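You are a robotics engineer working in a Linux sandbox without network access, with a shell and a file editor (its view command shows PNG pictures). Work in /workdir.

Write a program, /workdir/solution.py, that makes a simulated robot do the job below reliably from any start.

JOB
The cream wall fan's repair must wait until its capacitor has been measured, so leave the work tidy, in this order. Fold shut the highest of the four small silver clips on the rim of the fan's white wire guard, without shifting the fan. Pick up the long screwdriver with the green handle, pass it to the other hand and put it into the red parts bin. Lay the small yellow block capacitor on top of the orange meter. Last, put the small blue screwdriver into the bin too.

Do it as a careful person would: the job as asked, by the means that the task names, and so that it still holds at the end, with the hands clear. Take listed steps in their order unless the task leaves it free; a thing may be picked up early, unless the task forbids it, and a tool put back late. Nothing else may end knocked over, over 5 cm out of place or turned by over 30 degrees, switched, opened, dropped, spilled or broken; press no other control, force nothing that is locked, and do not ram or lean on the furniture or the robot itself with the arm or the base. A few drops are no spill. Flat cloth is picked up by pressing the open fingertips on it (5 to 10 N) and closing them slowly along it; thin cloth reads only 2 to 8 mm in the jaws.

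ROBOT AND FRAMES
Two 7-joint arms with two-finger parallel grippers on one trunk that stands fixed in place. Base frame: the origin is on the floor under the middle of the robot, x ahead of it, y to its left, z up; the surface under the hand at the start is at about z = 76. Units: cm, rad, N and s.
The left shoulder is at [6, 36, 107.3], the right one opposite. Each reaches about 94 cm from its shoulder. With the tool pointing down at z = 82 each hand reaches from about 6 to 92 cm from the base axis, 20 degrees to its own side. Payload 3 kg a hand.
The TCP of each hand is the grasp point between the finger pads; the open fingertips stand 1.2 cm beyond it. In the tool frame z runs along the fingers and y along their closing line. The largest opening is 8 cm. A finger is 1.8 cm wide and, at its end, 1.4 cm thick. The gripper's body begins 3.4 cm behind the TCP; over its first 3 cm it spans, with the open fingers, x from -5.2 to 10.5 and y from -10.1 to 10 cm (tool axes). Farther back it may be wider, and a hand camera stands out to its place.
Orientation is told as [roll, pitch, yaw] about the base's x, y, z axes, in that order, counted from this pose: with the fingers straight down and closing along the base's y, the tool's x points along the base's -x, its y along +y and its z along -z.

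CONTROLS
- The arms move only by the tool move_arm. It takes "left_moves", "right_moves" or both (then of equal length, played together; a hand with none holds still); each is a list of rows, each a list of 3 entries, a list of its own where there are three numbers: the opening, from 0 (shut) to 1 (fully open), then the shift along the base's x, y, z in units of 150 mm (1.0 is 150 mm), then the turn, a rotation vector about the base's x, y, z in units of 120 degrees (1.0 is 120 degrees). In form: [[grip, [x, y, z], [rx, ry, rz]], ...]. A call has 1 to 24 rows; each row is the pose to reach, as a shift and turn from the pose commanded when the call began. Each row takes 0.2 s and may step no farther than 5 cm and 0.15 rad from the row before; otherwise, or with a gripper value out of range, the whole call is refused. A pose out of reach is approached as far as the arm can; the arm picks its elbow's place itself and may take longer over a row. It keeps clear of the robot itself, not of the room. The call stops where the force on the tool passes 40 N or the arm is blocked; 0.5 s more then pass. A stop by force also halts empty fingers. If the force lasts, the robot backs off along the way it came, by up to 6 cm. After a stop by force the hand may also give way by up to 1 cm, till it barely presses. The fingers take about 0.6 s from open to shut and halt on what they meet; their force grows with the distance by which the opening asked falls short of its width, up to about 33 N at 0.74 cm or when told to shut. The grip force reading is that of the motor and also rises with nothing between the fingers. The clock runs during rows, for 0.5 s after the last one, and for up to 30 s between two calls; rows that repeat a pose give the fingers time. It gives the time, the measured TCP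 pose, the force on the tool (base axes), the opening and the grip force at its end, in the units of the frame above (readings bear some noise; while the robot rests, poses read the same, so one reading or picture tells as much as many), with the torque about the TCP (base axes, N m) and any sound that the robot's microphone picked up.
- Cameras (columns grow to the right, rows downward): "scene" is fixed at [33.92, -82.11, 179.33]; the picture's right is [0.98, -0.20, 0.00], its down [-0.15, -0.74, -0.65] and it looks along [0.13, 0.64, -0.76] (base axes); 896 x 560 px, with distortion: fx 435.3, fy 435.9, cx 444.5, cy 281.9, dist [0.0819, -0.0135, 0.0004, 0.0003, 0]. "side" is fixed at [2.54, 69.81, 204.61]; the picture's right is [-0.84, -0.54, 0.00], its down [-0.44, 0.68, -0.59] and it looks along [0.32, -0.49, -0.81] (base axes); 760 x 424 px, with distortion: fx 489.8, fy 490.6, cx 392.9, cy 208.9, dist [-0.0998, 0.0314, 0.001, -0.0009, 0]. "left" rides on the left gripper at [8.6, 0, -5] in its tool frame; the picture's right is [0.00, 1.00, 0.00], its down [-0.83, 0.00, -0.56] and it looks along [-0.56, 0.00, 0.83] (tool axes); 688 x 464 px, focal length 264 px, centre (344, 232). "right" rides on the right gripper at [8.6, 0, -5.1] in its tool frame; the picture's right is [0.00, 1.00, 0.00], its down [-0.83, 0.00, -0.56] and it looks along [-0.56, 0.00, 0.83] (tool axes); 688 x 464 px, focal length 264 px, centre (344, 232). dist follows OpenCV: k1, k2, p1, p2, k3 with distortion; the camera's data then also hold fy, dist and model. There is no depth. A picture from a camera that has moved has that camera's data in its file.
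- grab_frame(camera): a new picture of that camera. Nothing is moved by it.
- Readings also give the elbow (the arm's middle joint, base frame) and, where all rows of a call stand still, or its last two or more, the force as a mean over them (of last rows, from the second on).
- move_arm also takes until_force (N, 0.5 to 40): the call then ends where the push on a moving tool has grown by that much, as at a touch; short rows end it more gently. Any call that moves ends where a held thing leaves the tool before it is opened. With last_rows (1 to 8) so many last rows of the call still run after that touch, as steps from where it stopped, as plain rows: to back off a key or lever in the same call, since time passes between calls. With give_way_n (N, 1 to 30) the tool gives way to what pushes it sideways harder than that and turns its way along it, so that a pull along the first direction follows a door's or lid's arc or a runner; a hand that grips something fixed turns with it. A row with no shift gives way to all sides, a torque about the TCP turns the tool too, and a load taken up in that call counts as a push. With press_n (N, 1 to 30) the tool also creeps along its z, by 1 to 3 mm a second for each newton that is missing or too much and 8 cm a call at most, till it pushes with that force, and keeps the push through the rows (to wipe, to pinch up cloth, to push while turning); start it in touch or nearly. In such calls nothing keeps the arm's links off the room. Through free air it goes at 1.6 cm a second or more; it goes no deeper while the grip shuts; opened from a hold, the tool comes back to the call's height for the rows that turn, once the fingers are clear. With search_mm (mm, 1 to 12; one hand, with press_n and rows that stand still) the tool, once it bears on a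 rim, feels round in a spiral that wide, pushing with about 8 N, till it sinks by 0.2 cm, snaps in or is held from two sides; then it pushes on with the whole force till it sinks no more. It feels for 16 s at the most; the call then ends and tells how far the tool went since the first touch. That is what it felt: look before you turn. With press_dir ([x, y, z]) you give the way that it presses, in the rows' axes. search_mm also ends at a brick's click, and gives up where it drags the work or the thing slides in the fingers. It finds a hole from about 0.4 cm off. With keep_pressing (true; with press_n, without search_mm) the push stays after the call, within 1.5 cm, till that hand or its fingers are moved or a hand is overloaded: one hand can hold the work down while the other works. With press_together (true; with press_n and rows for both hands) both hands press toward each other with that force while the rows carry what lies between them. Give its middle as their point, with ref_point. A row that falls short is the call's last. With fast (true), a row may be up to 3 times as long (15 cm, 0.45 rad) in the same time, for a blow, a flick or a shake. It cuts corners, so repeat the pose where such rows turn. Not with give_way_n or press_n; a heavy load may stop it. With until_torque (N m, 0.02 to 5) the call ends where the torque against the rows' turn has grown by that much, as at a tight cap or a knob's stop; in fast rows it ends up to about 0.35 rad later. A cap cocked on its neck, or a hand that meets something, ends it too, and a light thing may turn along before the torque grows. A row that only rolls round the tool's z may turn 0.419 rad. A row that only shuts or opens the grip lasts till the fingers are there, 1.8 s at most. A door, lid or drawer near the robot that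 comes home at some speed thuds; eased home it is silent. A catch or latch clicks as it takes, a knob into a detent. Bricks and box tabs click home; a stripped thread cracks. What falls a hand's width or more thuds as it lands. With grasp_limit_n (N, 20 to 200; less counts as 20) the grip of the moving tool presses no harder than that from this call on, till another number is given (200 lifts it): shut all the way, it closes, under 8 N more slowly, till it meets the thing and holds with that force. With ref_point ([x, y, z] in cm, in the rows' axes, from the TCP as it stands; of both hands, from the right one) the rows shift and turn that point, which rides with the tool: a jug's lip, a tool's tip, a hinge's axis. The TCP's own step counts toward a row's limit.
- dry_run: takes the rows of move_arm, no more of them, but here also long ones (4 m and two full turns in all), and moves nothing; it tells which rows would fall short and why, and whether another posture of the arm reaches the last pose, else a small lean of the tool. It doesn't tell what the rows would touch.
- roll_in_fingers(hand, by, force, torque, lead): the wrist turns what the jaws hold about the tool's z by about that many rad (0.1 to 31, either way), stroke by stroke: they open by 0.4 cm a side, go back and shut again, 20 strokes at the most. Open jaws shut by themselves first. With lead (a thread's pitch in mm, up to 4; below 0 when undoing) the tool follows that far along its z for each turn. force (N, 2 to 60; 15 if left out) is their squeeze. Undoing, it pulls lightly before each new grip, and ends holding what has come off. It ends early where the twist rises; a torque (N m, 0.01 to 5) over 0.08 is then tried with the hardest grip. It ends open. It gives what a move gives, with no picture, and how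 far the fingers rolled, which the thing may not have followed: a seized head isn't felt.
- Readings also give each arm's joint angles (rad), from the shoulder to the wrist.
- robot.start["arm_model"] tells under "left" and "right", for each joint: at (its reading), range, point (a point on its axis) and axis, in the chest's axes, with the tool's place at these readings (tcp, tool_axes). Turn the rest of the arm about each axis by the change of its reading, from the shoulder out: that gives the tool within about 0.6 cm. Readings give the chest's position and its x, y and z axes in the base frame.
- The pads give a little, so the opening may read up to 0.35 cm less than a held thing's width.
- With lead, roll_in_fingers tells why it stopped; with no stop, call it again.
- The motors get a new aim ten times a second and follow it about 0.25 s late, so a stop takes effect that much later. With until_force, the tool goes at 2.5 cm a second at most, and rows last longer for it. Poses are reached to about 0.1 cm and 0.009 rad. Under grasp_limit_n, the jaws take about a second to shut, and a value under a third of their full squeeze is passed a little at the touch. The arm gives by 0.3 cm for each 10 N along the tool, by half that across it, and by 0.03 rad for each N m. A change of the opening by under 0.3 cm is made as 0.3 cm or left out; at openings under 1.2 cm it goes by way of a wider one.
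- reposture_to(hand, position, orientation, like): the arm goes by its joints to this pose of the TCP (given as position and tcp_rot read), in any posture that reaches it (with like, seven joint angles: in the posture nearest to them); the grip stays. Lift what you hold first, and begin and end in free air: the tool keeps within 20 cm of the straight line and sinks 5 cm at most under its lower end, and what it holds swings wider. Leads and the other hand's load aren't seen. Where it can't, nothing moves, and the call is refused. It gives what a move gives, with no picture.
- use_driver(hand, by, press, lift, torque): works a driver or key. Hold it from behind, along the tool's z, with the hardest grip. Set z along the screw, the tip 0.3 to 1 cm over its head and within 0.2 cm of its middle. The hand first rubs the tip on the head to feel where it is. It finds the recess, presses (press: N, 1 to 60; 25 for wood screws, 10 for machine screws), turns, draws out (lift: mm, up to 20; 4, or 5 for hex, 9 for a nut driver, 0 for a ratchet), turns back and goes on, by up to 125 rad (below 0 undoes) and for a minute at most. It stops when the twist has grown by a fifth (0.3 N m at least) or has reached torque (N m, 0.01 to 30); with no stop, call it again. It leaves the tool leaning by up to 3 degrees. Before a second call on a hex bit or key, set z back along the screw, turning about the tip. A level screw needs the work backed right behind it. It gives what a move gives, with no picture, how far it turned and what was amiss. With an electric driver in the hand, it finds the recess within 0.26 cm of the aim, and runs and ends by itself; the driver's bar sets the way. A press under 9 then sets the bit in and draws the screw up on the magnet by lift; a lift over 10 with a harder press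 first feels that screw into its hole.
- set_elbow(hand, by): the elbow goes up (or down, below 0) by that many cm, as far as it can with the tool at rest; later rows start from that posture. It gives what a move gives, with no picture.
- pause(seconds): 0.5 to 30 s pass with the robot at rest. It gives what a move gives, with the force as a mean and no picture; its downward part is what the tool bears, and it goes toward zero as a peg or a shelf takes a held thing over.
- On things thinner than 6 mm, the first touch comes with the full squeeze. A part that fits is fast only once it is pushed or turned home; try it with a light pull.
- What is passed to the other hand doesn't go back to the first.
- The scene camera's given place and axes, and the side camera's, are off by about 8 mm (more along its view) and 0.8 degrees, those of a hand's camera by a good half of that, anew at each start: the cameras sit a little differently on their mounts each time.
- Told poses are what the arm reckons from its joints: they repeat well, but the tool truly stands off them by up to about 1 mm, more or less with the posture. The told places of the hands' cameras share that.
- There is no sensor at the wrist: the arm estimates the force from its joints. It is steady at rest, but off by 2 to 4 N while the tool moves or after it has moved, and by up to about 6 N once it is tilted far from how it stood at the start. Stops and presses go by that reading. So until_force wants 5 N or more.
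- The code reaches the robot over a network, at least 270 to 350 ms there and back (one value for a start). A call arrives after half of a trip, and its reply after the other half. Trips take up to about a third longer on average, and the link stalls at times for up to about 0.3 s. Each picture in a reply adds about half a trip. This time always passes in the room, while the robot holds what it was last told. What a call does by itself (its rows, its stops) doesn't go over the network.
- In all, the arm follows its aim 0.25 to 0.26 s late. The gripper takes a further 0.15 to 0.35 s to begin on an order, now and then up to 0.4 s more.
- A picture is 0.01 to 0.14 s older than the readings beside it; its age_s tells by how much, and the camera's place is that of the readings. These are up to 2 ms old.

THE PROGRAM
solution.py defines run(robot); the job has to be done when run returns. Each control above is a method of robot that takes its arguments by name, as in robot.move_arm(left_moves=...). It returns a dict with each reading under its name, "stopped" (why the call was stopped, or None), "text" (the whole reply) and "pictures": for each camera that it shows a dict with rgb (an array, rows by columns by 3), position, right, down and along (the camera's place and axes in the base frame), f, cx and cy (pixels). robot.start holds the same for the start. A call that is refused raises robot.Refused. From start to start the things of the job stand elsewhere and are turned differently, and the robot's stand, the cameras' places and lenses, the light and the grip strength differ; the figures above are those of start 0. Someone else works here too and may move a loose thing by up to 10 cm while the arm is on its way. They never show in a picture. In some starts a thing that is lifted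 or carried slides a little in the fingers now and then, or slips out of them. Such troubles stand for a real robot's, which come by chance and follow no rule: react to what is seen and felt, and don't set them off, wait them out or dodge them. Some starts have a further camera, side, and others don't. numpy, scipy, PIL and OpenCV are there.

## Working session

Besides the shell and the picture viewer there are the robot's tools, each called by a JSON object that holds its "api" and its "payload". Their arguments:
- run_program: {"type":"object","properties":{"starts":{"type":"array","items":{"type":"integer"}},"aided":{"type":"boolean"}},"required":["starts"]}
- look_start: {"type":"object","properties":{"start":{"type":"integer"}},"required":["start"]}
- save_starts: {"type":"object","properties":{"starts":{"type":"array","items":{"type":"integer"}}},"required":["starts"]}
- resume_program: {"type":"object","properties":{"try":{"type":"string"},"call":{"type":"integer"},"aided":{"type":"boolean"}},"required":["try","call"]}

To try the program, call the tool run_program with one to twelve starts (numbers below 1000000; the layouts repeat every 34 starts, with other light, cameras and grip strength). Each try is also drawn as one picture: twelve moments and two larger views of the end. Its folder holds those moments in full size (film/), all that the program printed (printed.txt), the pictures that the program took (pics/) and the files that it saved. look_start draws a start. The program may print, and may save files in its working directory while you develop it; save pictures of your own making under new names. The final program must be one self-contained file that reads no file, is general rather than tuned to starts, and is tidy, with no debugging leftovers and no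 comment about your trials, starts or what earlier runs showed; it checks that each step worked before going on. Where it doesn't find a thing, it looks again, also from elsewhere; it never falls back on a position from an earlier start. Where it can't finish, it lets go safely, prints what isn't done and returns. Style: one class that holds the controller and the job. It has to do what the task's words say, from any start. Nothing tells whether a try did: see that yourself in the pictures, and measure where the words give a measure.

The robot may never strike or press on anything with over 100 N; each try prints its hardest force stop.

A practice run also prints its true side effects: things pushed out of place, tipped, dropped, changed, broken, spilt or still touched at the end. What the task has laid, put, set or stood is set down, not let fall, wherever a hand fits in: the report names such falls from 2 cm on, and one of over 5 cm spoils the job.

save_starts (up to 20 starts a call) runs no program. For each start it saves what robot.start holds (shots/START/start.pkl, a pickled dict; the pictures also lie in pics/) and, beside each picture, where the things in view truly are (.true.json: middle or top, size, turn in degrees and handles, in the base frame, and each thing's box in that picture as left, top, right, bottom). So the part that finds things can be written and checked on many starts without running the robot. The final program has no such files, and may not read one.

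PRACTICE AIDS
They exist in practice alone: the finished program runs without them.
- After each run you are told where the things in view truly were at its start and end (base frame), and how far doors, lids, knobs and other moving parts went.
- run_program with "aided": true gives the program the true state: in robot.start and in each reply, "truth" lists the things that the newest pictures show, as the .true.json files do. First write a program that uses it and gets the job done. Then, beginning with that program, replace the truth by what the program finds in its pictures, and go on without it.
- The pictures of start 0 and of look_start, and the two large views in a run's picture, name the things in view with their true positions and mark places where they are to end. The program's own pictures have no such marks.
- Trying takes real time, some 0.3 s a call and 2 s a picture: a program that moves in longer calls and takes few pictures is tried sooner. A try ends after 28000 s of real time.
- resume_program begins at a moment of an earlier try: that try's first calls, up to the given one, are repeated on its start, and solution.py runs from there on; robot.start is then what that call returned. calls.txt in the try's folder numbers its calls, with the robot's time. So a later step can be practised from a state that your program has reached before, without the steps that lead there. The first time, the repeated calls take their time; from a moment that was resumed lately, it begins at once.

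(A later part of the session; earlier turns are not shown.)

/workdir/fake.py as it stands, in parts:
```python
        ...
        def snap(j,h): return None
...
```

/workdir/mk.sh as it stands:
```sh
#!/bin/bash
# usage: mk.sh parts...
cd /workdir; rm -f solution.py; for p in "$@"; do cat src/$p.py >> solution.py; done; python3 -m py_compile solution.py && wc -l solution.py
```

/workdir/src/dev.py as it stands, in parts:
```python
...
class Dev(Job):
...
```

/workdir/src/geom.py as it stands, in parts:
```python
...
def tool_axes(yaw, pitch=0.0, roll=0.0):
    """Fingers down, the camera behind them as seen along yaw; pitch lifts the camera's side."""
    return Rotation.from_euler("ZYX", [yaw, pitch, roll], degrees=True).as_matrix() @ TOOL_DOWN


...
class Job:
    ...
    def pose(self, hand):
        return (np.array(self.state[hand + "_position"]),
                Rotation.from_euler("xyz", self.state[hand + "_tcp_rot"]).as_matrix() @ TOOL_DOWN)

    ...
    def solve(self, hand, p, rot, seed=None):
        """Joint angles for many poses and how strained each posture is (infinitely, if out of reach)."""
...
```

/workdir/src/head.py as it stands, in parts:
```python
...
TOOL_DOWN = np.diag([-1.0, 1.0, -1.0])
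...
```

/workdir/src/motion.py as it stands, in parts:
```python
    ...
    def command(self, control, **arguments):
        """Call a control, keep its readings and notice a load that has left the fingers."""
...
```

```bash
cd /workdir; head -130 runs/008_start1/printed.txt | cut -c1-170; tail -5 runs/008_start0/calls.txt | cut -c1-400
```

```text
  [pic 0 left survey]
  [pic 1 right survey]
  3 go_to/repo l [34.0, 66.0, 122.0] F[-1.0, -1.0, 0.0] w8.01 g0 q[-0.8, -0.5, -0.0, 2.2, -0.0, 1.4, -0.8] 
  6 look_at/repo r [35.8, -20.1, 114.2] F[1.0, -3.0, -1.0] w8.01 g0 q[0.5, -0.7, 0.0, 2.5, 0.0, 1.3, 0.5] 
  [pic 2 right survey.look_at]
  9 look_at/repo r [55.8, -29.0, 100.5] F[1.0, -1.0, -0.0] w8.01 g0 q[-0.0, 0.3, 0.0, 1.9, 0.4, 1.6, 0.5] 
  [pic 3 right survey.look_at]
  11 look_at/repo r [49.0, -17.8, 112.3] F[0.0, -1.0, -0.0] w8.01 g0 q[0.2, -0.1, 0.2, 2.0, 0.0, 1.6, 0.0] 
  [pic 4 right survey.look_at]
  14 look_at/repo r [33.1, -14.2, 102.7] F[1.0, -2.0, -1.0] w8.01 g0 q[0.9, -0.6, 0.0, 2.8, -0.6, 1.0, -0.4] 
  [pic 5 right survey.look_at]
  19 look_at/repo r [44.1, -30.5, 103.0] F[0.0, -3.0, -2.0] w8.01 g0 q[0.3, -0.5, -0.2, 2.7, 0.3, 0.8, -3.0] 
  [pic 6 right survey.look_at]
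  24 go_to/repo r [34.0, -66.0, 122.0] F[0.0, 2.0, -1.0] w8.01 g0 q[-0.8, -0.5, -0.0, 2.2, -0.0, 1.4, -0.8] 
  27 look_at/repo l [35.9, 20.0, 114.2] F[-0.0, -0.0, -1.0] w8.01 g0 q[0.5, -0.7, 0.0, 2.5, 0.0, 1.3, 0.5] 
  [pic 7 left survey.look_at]
  30 look_at/repo l [55.9, 29.0, 100.4] F[-1.0, -2.0, -0.0] w8.01 g0 q[-0.0, 0.3, -0.0, 1.9, 0.4, 1.6, 0.5] 
  [pic 8 left survey.look_at]
  32 look_at/repo l [49.0, 17.8, 112.3] F[0.0, 1.0, -2.0] w8.01 g0 q[0.2, -0.1, 0.2, 2.0, 0.0, 1.6, 0.0] 
  [pic 9 left survey.look_at]
  35 look_at/repo l [33.1, 14.3, 102.7] F[-2.0, -1.0, 0.0] w8.01 g0 q[0.9, -0.6, -0.0, 2.8, -0.6, 1.1, -0.4] 
  [pic 10 left survey.look_at]
  40 look_at/repo l [44.1, 30.4, 103.1] F[0.0, -1.0, 1.0] w8.01 g0 q[0.3, -0.5, -0.2, 2.7, 0.3, 0.8, -3.0] 
  [pic 11 left survey.look_at]
  42 shut_clip/move l [44.1, 30.4, 103.1] F[0.0, -1.0, 1.0] w8.01 g0 q[0.3, -0.5, -0.2, 2.7, 0.3, 0.8, -3.0] 
  46 look_at/repo l [80.9, 32.0, 118.0] F[-1.0, -1.0, 0.0] w8.01 g0 q[0.2, 0.6, -0.0, 1.0, -0.3, 1.4, -1.9] 
  [pic 12 left shut_clip.look_at]
  52 look_at/repo l [80.8, 41.4, 118.6] F[-0.0, 1.0, -0.0] w8.01 g0 q[-0.1, 0.5, -0.0, 1.2, 0.2, 1.2, 0.9] 
  [pic 13 left shut_clip.look_at]
  55 look_at/repo l [77.6, 33.7, 117.4] F[0.0, -1.0, -2.0] w8.01 g0 q[0.1, 0.2, -0.1, 1.7, -0.6, 0.7, 1.0] 
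  [pic 14 left shut_clip.look_at]
  59 look_at/repo l [81.2, 42.2, 118.4] F[-2.0, 0.0, -1.0] w8.01 g0 q[-0.2, 0.5, 0.0, 1.2, 0.4, 1.2, -0.3] 
  [pic 15 left shut_clip.look_at]
  62 shut_clip/move l [81.2, 42.2, 118.4] F[-2.0, 0.0, -1.0] w0.0 g32 q[-0.2, 0.5, 0.0, 1.2, 0.4, 1.2, -0.3] 
  64 go_to/repo l [75.2, 39.9, 111.1] F[1.0, 0.0, 1.0] w0.0 g32 q[-0.1, 0.2, 0.1, 2.0, 1.0, 0.5, -0.6] 
  [pic 16 left shut_clip]
  66 shut_clip/move l [79.2, 37.6, 107.2] F[-1.0, 1.0, 1.0] w0.0 g32 q[-0.1, 0.3, 0.1, 1.8, 1.1, 0.4, -0.6] 
  [pic 17 left shut_clip]
  68 shut_clip/move l [80.6, 37.0, 105.4] F[0.0, 1.0, 0.0] w0.0 g32 q[-0.1, 0.4, 0.1, 1.8, 1.1, 0.4, -0.6] 
  70 shut_clip/move l [81.8, 37.6, 106.4] F[1.0, 1.0, -0.0] w0.0 g32 q[-0.1, 0.4, 0.1, 1.7, 1.0, 0.4, -0.5] 
  71 shut_clip/move l [81.9, 37.7, 106.4] F[0.0, 0.0, -0.0] w0.0 g32 q[-0.1, 0.4, 0.1, 1.7, 1.0, 0.4, -0.5] 
  72 shut_clip/move l [82.0, 37.7, 106.5] F[0.0, 1.0, -1.0] w0.0 g32 q[-0.1, 0.4, 0.1, 1.7, 1.0, 0.4, -0.5] 
  73 shut_clip/move l [82.2, 37.8, 106.6] F[-1.0, 0.0, -0.0] w0.0 g32 q[-0.1, 0.4, 0.1, 1.7, 1.0, 0.4, -0.5] 
  74 shut_clip/move l [82.3, 37.9, 106.6] F[-2.0, 1.0, -0.0] w0.0 g32 q[-0.1, 0.4, 0.1, 1.7, 1.0, 0.4, -0.5] 
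  75 shut_clip/move l [82.4, 38.0, 106.7] F[-1.0, 0.0, -0.0] w0.0 g32 q[-0.1, 0.4, 0.1, 1.7, 1.0, 0.4, -0.5] 
  76 shut_clip/move l [82.6, 38.0, 106.8] F[-0.0, 1.0, 0.0] w0.0 g32 q[-0.1, 0.4, 0.1, 1.7, 1.0, 0.4, -0.5]  heard: click
  78 shut_clip/move l [81.7, 38.0, 106.8] F[-0.0, 1.0, -0.0] w0.0 g32 q[-0.1, 0.4, 0.1, 1.7, 1.0, 0.4, -0.5] 
  79 shut_clip/move l [79.2, 37.6, 107.1] F[0.0, 0.0, -0.0] w0.0 g32 q[-0.1, 0.3, 0.1, 1.8, 1.0, 0.4, -0.6] 
  [pic 18 left shut_clip]
  81 shut_clip/move l [75.2, 39.9, 111.0] F[0.0, 1.0, -0.0] w0.0 g32 q[-0.1, 0.2, 0.1, 2.0, 1.0, 0.5, -0.6] 
  84 go_to/repo l [34.0, 66.0, 122.0] F[-1.0, -0.0, -1.0] w0.0 g32 q[-0.8, -0.5, -0.0, 2.2, -0.0, 1.4, -0.8] 
  85 pick/move r [34.0, -66.0, 122.0] F[1.0, -2.0, -1.0] w8.01 g0 q[-0.8, -0.5, -0.0, 2.2, -0.0, 1.4, -0.8] 
  89 look_at/repo r [82.7, -12.0, 104.5] F[-0.0, -0.0, -1.0] w8.01 g0 q[0.3, 0.8, 0.0, 1.1, -0.3, 1.1, -2.1] 
  [pic 19 right stow_green.pick.find.look_at]
  93 pick/repo r [82.5, -16.3, 92.2] F[0.0, -1.0, -0.0] w8.01 g0 q[0.1, 0.7, 0.2, 1.6, -0.4, 0.3, -2.8] 
  [pic 20 right stow_green.pick.still_there]
  95 pick/move r [82.6, -16.3, 81.0] F[1.0, -1.0, -2.0] w5.51 g0 q[0.1, 1.0, 0.1, 1.5, -0.4, 0.2, -2.8] 
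  98 pick/move r [82.6, -16.3, 78.0] F[1.0, 0.0, -1.0] w5.51 g0 q[0.1, 1.0, 0.1, 1.4, -0.5, 0.2, -2.7] 
  [pic 21 right stow_green.pick.still_there]
  100 pick/move r [82.5, -16.2, 78.0] F[3.0, -1.0, -0.0] w2.35 g41 q[0.1, 1.0, 0.1, 1.4, -0.5, 0.2, -2.7] 
  101 pick/move r [82.6, -16.3, 81.0] F[2.0, -0.0, -2.0] w2.35 g41 q[0.1, 1.0, 0.1, 1.5, -0.4, 0.2, -2.8] 
  103 pick/move r [82.5, -16.3, 92.0] F[2.0, -2.0, 0.0] w2.35 g41 q[0.1, 0.7, 0.2, 1.6, -0.4, 0.3, -2.8] 
  [pic 22 right stow_green.hand_over.check_load]
  load green believed [ 88.2 -15.3  91.5] yaw 11 el -0 true [88.1, -15.2, 91.5] 11.0 0
  116 hand_over/repo r [65.3, -17.8, 90.0] F[0.0, -2.0, -2.0] w2.35 g41 q[0.3, 0.7, -0.2, 1.6, 0.9, 1.5, 1.8] 
  118 travel/move r [65.3, -17.8, 87.4] F[-1.0, -2.0, -3.0] w2.35 g41 q[0.3, 0.7, -0.2, 1.6, 0.9, 1.5, 1.8] 
  119 hand_over/move l [34.0, 66.0, 122.0] F[0.0, 0.0, -1.0] w5.03 g0 q[-0.8, -0.5, -0.0, 2.2, -0.0, 1.4, -0.8] 
  122 hand_over/repo l [65.7, 1.1, 92.5] F[-0.0, 1.0, -0.0] w5.03 g0 q[0.4, 0.5, 0.1, 1.9, 1.8, 0.4, -0.1] 
  [pic 23 right stow_green.hand_over.check_load]
  [pic 24 left stow_green.hand_over.check_load]
  load green believed [ 66.8 -12.3  86.8] yaw 70 el -0 true [66.8, -12.4, 86.8] 70.0 45
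  128 hand_over/move l [69.0, -5.3, 87.1] F[-0.0, 1.0, -0.0] w5.03 g0 q[0.5, 0.7, 0.1, 1.6, 1.8, 0.4, -0.1] 
  [pic 25 left stow_green.hand_over]
  130 hand_over/move l [69.0, -5.3, 87.1] F[0.0, 1.0, 0.0] w0.44 g41 q[0.5, 0.7, 0.1, 1.6, 1.8, 0.4, -0.1] 
  132 release/move r [65.2, -17.9, 87.3] F[-1.0, -2.0, -1.0] w3.94 g0 q[0.3, 0.7, -0.2, 1.6, 0.9, 1.5, 1.8] 
  133 release/move r [66.2, -19.4, 88.7] F[-0.0, -3.0, -3.0] w3.94 g0 q[0.2, 0.7, -0.2, 1.6, 0.9, 1.5, 1.8] 
  135 release/move r [68.9, -24.0, 92.8] F[2.0, -1.0, -2.0] w3.94 g0 q[0.2, 0.8, -0.3, 1.4, 0.9, 1.7, 1.8] 
  139 go_to/repo r [34.0, -66.0, 122.0] F[1.0, -1.0, -1.0] w3.94 g0 q[-0.8, -0.5, -0.0, 2.2, -0.0, 1.4, -0.8] 
  142 travel/move l [69.1, -5.2, 110.0] F[0.0, 2.0, -1.0] w0.44 g41 q[0.6, 0.4, -0.0, 1.7, 1.2, 0.5, 0.6] 
  146 put/repo l [42.3, -15.8, 110.1] F[-0.0, -1.0, -2.0] w0.44 g41 q[0.9, 0.2, 0.1, 1.7, -0.0, 1.2, -0.9] 
  147 travel/move l [42.2, -15.8, 103.4] F[-1.0, -1.0, 0.0] w0.44 g41 q[0.9, 0.3, 0.1, 1.8, -0.0, 1.1, -0.9] 
  [pic 26 left stow_green.put.check_load]
  load green believed [ 43.9 -10.1  99.1] yaw -107 el 33 true [43.9, -10.1, 99.1] -107.0 90
  [pic 27 left stow_green.put.still_there]
  149 put/move l [42.1, -15.9, 103.5] F[-1.0, -1.0, -1.0] w0.44 g41 q[0.9, 0.3, 0.1, 1.8, -0.0, 1.1, -0.9] 
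  157 put/move l [42.2, -16.0, 85.7] F[-0.0, -1.0, 4.0] w0.44 g40 q[0.9, 0.5, 0.0, 1.9, -0.0, 0.7, -0.9] 
  [pic 28 left stow_green.put.still_there]
  160 release/move l [42.2, -15.9, 85.7] F[-0.0, -0.0, 1.0] w2.04 g0 q[0.9, 0.5, 0.0, 1.9, -0.0, 0.7, -0.9] 
  161 release/move l [42.2, -15.8, 90.0] F[-1.0, -0.0, -1.0] w2.04 g0 q[0.9, 0.5, 0.1, 1.9, -0.0, 0.8, -0.9] 
  163 release/move l [42.2, -15.8, 103.5] F[-1.0, 0.0, 0.0] w2.04 g0 q[0.9, 0.3, 0.1, 1.8, -0.0, 1.1, -0.9] 
  165 confirm/move l [42.2, -15.8, 103.5] F[-1.0, 0.0, 1.0] w8.01 g0 q[0.9, 0.3, 0.1, 1.8, -0.0, 1.1, -0.9] 
  167 look_at/repo l [40.7, -15.8, 103.0] F[0.0, -1.0, 0.0] w8.01 g0 q[1.0, 0.4, 0.0, 1.7, -0.3, 1.3, -0.9] 
  [pic 29 left stow_green.confirm.look_at]
  182 go_to/repo l [34.0, 66.0, 122.0] F[-0.0, 0.0, -0.0] w8.01 g0 q[-0.8, -0.5, -0.0, 2.2, -0.0, 1.4, -0.8] 
  183 pick/move r [34.0, -66.0, 122.0] F[0.0, -1.0, 2.0] w7.96 g0 q[-0.8, -0.5, -0.0, 2.2, -0.0, 1.5, -0.8] 
  188 look_at/repo r [43.9, 12.4, 104.3] F[1.0, -2.0, -1.0] w7.96 g0 q[0.9, 0.1, 0.1, 2.0, -0.4, 0.8, -1.9] 
  [pic 30 right <lambda>.bring.pick.find.look_at]
  195 pick/repo r [50.2, 12.4, 91.9] F[0.0, -2.0, -1.0] w7.96 g0 q[0.9, 0.5, -0.0, 1.8, -0.3, 0.8, -1.5] 
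  [pic 31 right <lambda>.bring.pick.still_there]
  197 pick/move r [50.2, 12.5, 81.0] F[-0.0, -0.0, -1.0] w4.56 g0 q[0.9, 0.7, -0.0, 1.8, -0.4, 0.7, -1.4] 
  199 pick/move r [50.2, 12.5, 77.9] F[1.0, 0.0, -2.0] w4.56 g0 q[0.9, 0.7, -0.1, 1.8, -0.4, 0.6, -1.4] 
  [pic 32 right <lambda>.bring.pick.still_there]
  201 pick/move r [50.2, 12.5, 77.9] F[1.0, 0.0, -2.0] w1.92 g41 q[0.9, 0.8, -0.1, 1.8, -0.4, 0.6, -1.4] 
  203 pick/move r [50.2, 12.5, 81.0] F[0.0, -1.0, -1.0] w1.92 g41 q[0.9, 0.7, -0.0, 1.8, -0.4, 0.7, -1.4] 
  205 pick/move r [50.2, 12.4, 91.9] F[2.0, -1.0, -1.0] w1.92 g41 q[0.9, 0.5, -0.0, 1.8, -0.3, 0.9, -1.5] 
  206 put/repo r [40.4, 25.6, 99.8] F[-1.0, -1.0, -1.0] w1.92 g41 q[1.1, 0.6, 0.0, 1.3, -0.2, 1.3, -1.0] 
  [pic 33 right <lambda>.bring.put.check_load]
  load capacitor believed [40.4 25.5 98.7] yaw -52 el -0 true [40.5, 25.5, 98.8] -52.0 0
  [pic 34 right <lambda>.bring.put.still_there]
  208 put/move r [40.4, 25.6, 99.8] F[-2.0, -2.0, -0.0] w1.92 g41 q[1.1, 0.6, 0.0, 1.3, -0.2, 1.3, -1.0] 
  217 put/move r [40.5, 25.7, 81.6] F[-1.0, -2.0, 4.0] w1.92 g41 q[1.1, 0.9, -0.0, 1.4, -0.3, 1.0, -1.0] 
  218 put/move r [40.5, 25.7, 81.6] F[-0.0, -2.0, 1.0] w1.92 g41 q[1.1, 0.9, -0.0, 1.4, -0.3, 1.0, -1.0] stopped in row 2 (right hand): the force on the tool changed by a
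  [pic 35 right <lambda>.bring.put.still_there]
  219 put/move r [40.4, 25.6, 81.7] F[1.0, -3.0, -1.0] w1.92 g41 q[1.1, 0.9, -0.0, 1.4, -0.3, 1.0, -1.0] 
  221 release/move r [40.4, 25.6, 81.7] F[1.0, -3.0, -1.0] w3.52 g0 q[1.1, 0.9, -0.0, 1.4, -0.3, 1.0, -1.0] 
  223 release/move r [40.4, 25.6, 86.2] F[1.0, 0.0, -0.0] w3.52 g0 q[1.1, 0.8, -0.0, 1.4, -0.3, 1.1, -1.0] 
  225 release/move r [40.4, 25.6, 99.7] F[-1.0, -1.0, -1.0] w3.52 g0 q[1.1, 0.6, 0.0, 1.3, -0.3, 1.3, -1.0] 
  226 confirm/move r [40.4, 25.6, 99.7] F[0.0, -1.0, -0.0] w8.01 g0 q[1.1, 0.6, 0.0, 1.3, -0.3, 1.3, -1.0] 
  228 look_at/repo r [34.7, 28.6, 106.2] F[-0.0, -3.0, -1.0] w8.01 g0 q[1.2, 0.6, 0.0, 1.3, -0.4, 1.4, -1.3] 
  [pic 36 right <lambda>.bring.confirm.look_at]
  235 go_to/repo r [34.0, -66.0, 122.0] F[1.0, -0.0, -3.0] w8.01 g0 q[-0.8, -0.5, -0.0, 2.2, -0.0, 1.4, -0.8] 
  236 pick/move l [34.0, 66.0, 122.0] F[-1.0, 0.0, -0.0] w8.01 g0 q[-0.8, -0.5, -0.0, 2.2, -0.0, 1.4, -0.8] 
  236 look_at/repo l [34.0, 66.0, 122.0] F[-1.0, 0.0, -0.0] w8.01 g0 q[-0.8, -0.5, -0.0, 2.2, -0.0, 1.4, -0.8] 
  241 look_at/repo l [47.5, -3.2, 104.3] F[-2.0, -1.0, -1.0] w8.01 g0 q[0.7, 0.3, 0.0, 1.7, 0.1, 1.5, 0.2] 
  [pic 37 left <lambda>.bring.pick.find.look_at]
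  241 pick/repo l [47.5, -3.2, 104.3] F[-2.0, -1.0, -1.0] w8.01 g0 q[0.7, 0.3, 0.0, 1.7, 0.1, 1.5, 0.2] 
Trying to put the blue screwdriver in the bin: a move was refused: it found no way there; nothing moved.
  245 back_off/move l [47.5, -3.2, 104.3] F[-1.0, -1.0, -0.0] w8.01 g0 q[0.7, 0.3, 0.0, 1.7, 0.1, 1.5, 0.2] 
  246 back_off/move r [34.0, -66.0, 122.0] F[-0.0, -2.0, 0.0] w8.01 g0 q[-0.8, -0.5, -0.0, 2.2, -0.0, 1.4, -0.8] 
  250 pick/move l [47.5, -3.2, 104.3] F[-2.0, -1.0, -0.0] w8.01 g0 q[0.7, 0.3, 0.0, 1.7, 0.1, 1.5, 0.2] 
79 148.9 s move_arm
80 150.9 s move_arm
81 153.2 s move_arm
82 155.6 s move_arm
83 160.5 s reposture_to
```

View /workdir/runs/008_start1/film.png

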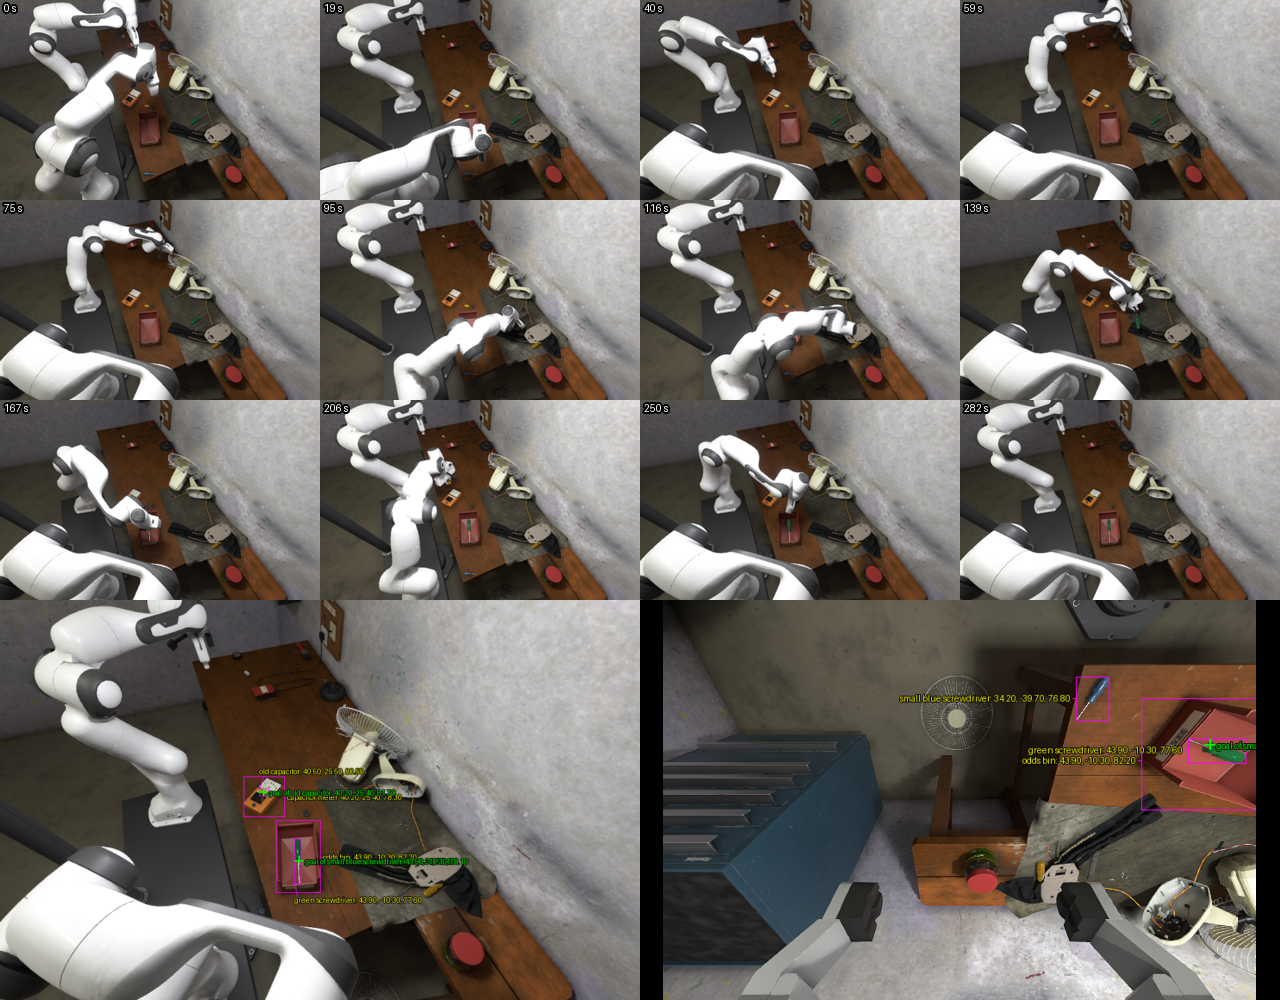

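```bash
cd /workdir; tail -12 runs/008_start0/calls.txt; cat > src/exp.py <<'EOF'


def run(robot):
    j=Dev(robot)
    def tryrep(h,p,R):
        q,c=j.solve(h,np.array([p],float),np.array([R]))
        print('TRY',h,p,q.round(2),c)
        here,ax=j.pose(h); w=Rotation.from_matrix(R@ax.T).as_rotvec(); d=np.array(p)-here
        r=robot.dry_run(**{h+'_moves':[[j.opening[h]/8,(d*k/10/15).tolist(),(w*k/10/np.radians(120)).tolist()] for k in range(1,11)]})
        print('DRY',r['text'])
        try: j.command('reposture_to',hand=h,position=[float(v) for v in p],like=q[0].tolist(),orientation=Rotation.from_matrix(R@TOOL_DOWN).as_euler('xyz').tolist()); return True
        except RuntimeError as e: print(e)
    j.opening['left']=0
    print(robot.start['right_elbow'],robot.start['left_elbow'])
    tryrep('left',(41.3,-23.6,110),tool_axes(0))
    tryrep('left',(29.7,-23.6,110),tool_axes(180))
    tryrep('right',(25,-85,125),tool_axes(-45))
    tryrep('left',(29.7,-23.6,110),tool_axes(180))
    tryrep('left',(41.3,-23.6,110),tool_axes(0))
    tryrep('left',(32,-38,105),tool_axes(-24,5))
    tryrep('left',(25,-30,105),tool_axes(-24,5))
    tryrep('left',(25,-45,105),tool_axes(-24,5))
    j.snap('right')
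EOF
./mk.sh head geom motion vis0 steps dev exp
```

```text
72 134.4 s move_arm
73 134.7 s grab_frame
74 136.9 s move_arm
75 138.6 s move_arm
76 140.1 s move_arm
77 141.5 s move_arm
78 145.9 s reposture_to
79 148.9 s move_arm
80 150.9 s move_arm
81 153.2 s move_arm
82 155.6 s move_arm
83 160.5 s reposture_to
681 solution.py
```

{"api": "resume_program", "payload": {"try": "008_start0", "call": 79, "aided": true}}

```text
start 0: the program ran to its end; ended at 170 s after 17 calls; force stops 0; side effects: green screwdriver is still touched; picture: runs/009_start0/film.png
truly, at the start (base frame, cm): upper loop-side guard clip middle [78.3, 22.6, 106.0], turned to 80.0 degrees (shut 0.0, open 80.0); green screwdriver middle [83.2, -30.3, 77.4], turned 11.0 degrees; odds bin middle [35.5, -23.6, 82.2], turned -90.0 degrees; old capacitor middle [45.2, 2.3, 76.9], turned 146.0 degrees; capacitor meter middle [30.5, 23.3, 78.3], turned -54.0 degrees; small blue screwdriver middle [47.1, -53.8, 76.8], turned 56.0 degrees
truly, at the end (base frame, cm): upper loop-side guard clip middle [79.3, 22.9, 106.3], turned to 0.1 degrees (shut 0.0, open 80.0); green screwdriver middle [35.3, -23.6, 105.7], turned 0.0 degrees; odds bin middle [35.5, -23.6, 82.2], turned -90.0 degrees; old capacitor middle [45.2, 2.3, 76.9], turned 146.0 degrees; capacitor meter middle [30.5, 23.3, 78.3], turned -54.0 degrees; small blue screwdriver middle [47.1, -53.8, 76.8], turned 56.0 degrees; new black capacitor middle [50.0, -5.4, 76.9], turned -90.0 degrees
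truly, parts that move: upper loop-side guard clip turns from 0 (shut) to 80 (open) degrees: 80 at the start, 0.1 to 80 on the way, 0.1 at the end; pliers handle turns from 0 (shut) to 32 (open) degrees: 0.2 at the start, 0.2 to 0.2 on the way, 0.2 at the end; meter test key slides from 0 (shut) to 2 (open) mm: -0 at the start, -0 to -0 on the way, -0 at the end; fan head turns from 0 (shut) to 35 (open) degrees: 0.1 at the start, 0.1 to 0.1 on the way, 0.1 at the end; fan rotor turns from 0 (shut) to 360 (open) degrees: -0 at the start, -0.1 to -0 on the way, -0.1 at the end; fan tilt joint turns from 0 (shut) to 25 (open) degrees: -0 at the start, -0 to -0 on the way, 0 at the end; fan speed knob turns from 0 (shut) to 135 (open) degrees: 0 at the start, 0 to 0 on the way, 0 at the end
7  0.02  1.64 -0.    1.24 -1.95]] [0.00163458]
DRY left hand would fall short: row 6, 7, 8, 9, 10 (row 6: joint 7 at its end (1 is at the shoulder); short by 1.1 cm and 0.314 rad; another posture of the arm reaches the last pose)
  158 run/repo l [29.7, -23.6, 110.0] F[-1.0, -1.0, -1.0] w0.47 g33 q[1.2, 0.3, 0.0, 1.6, -0.0, 1.2, -1.9] 
TRY right (25, -85, 125) [[-1.18 -0.1  -0.02  1.73 -0.    1.52 -0.41]] [0.00095535]
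DRY every row is in reach
  160 run/repo r [25.1, -84.9, 125.0] F[1.0, 2.0, 3.0] w3.94 g0 q[-1.1, -0.1, -0.1, 1.7, -0.0, 1.5, -0.4] 
TRY left (29.7, -23.6, 110) [[ 1.18  0.27  0.02  1.64 -0.    1.24 -1.95]] [0.00163458]
DRY every row is in reach
  162 run/repo l [29.7, -23.6, 110.0] F[-1.0, 0.0, -1.0] w0.47 g33 q[1.2, 0.3, 0.0, 1.6, -0.0, 1.2, -2.0] 
TRY left (41.3, -23.6, 110) [[ 1.04  0.45 -0.01  1.37  0.    1.32  1.03]] [0.02700774]
DRY left hand would fall short: row 8, 9, 10 (row 8: joint 7 at its end (1 is at the shoulder); short by 1.2 cm and 0.349 rad; another posture of the arm reaches the last pose)
  167 run/repo l [41.3, -23.6, 110.0] F[-1.0, 0.0, -1.0] w0.47 g32 q[1.0, 0.5, -0.0, 1.4, 0.0, 1.3, 1.0] 
TRY left (32, -38, 105) [[1.2  1.07 0.05 0.5  0.02 1.73 0.81]] [inf]
DRY left hand would fall short: row 9, 10 (row 9: the arm is stretched; short by 0.6 cm and 0.017 rad; no clear posture reaches the last pose from here; it does with the tool turned by [-0.471, 0.209, 0.052] rad about the base axes)
  167 run/repo l [41.3, -23.6, 110.0] F[-1.0, 0.0, -1.0] w0.47 g32 q[1.0, 0.5, -0.0, 1.4, 0.0, 1.3, 1.0] 
a move was refused: it found no way there; nothing moved
TRY left (25, -30, 105) [[1.26 0.49 0.01 1.43 0.06 1.28 0.84]] [0.01214234]
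DRY left hand would fall short: row 9, 10 (row 9: the arm would meet the other arm; short by 0.3 cm and 0.0 rad; no clear posture reaches the last pose from here; it does with the tool turned by [-0.087, 0.244, 0.017] rad about the base axes)
  167 run/repo l [41.3, -23.6, 110.0] F[-1.0, 0.0, -1.0] w0.47 g32 q[1.0, 0.5, -0.0, 1.4, 0.0, 1.3, 1.0] 
a move was refused: it found no way there; nothing moved
TRY left (25, -45, 105) [[1.32 1.35 0.07 0.5  0.   2.08 0.92]] [inf]
DRY left hand would fall short: row 7, 8, 9, 10 (row 7: the arm is stretched; short by 2.2 cm and 0.035 rad; no clear posture reaches the last pose from here)
  167 run/repo l [41.3, -23.6, 110.0] F[-1.0, 0.0, -1.0] w0.47 g32 q[1.0, 0.5, -0.0, 1.4, 0.0, 1.3, 1.0] 
a move was refused: it found no way there; nothing moved
  [pic 0 right ]
```

```bash
cd /workdir; cat runs/009_start0/printed.txt | head -8 | cut -c1-300;  cat runs/009_start0/calls.txt | tail -18
```

```text
[1.0, -31.31, 139.19] [18.81, 23.7, 134.8]
TRY left (41.3, -23.6, 110) [[ 1.04  0.45 -0.01  1.37  0.    1.32  1.03]] [0.02700774]
DRY every row is in reach
  152 run/repo l [41.3, -23.6, 109.9] F[-1.0, 0.0, -0.0] w0.47 g33 q[1.0, 0.4, 0.0, 1.4, -0.0, 1.3, 1.0] 
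TRY left (29.7, -23.6, 110) [[ 1.18  0.27  0.02  1.64 -0.    1.24 -1.95]] [0.00163458]
DRY left hand would fall short: row 6, 7, 8, 9, 10 (row 6: joint 7 at its end (1 is at the shoulder); short by 1.1 cm and 0.314 rad; another posture of the arm reaches the last pose)
  158 run/repo l [29.7, -23.6, 110.0] F[-1.0, -1.0, -1.0] w0.47 g33 q[1.2, 0.3, 0.0, 1.6, -0.0, 1.2, -1.9] 
TRY right (25, -85, 125) [[-1.18 -0.1  -0.02  1.73 -0.    1.52 -0.41]] [0.00095535]
76 140.1 s move_arm
77 141.5 s move_arm
78 145.9 s reposture_to
79 148.9 s move_arm
80 149.3 s dry_run
81 152.0 s reposture_to
82 152.5 s dry_run
83 157.5 s reposture_to
84 157.9 s dry_run
85 160.4 s reposture_to
86 160.8 s dry_run
87 161.9 s reposture_to
88 162.3 s dry_run
89 167.3 s reposture_to
90 167.7 s dry_run
91 168.5 s dry_run
92 169.2 s dry_run
93 169.8 s grab_frame
```

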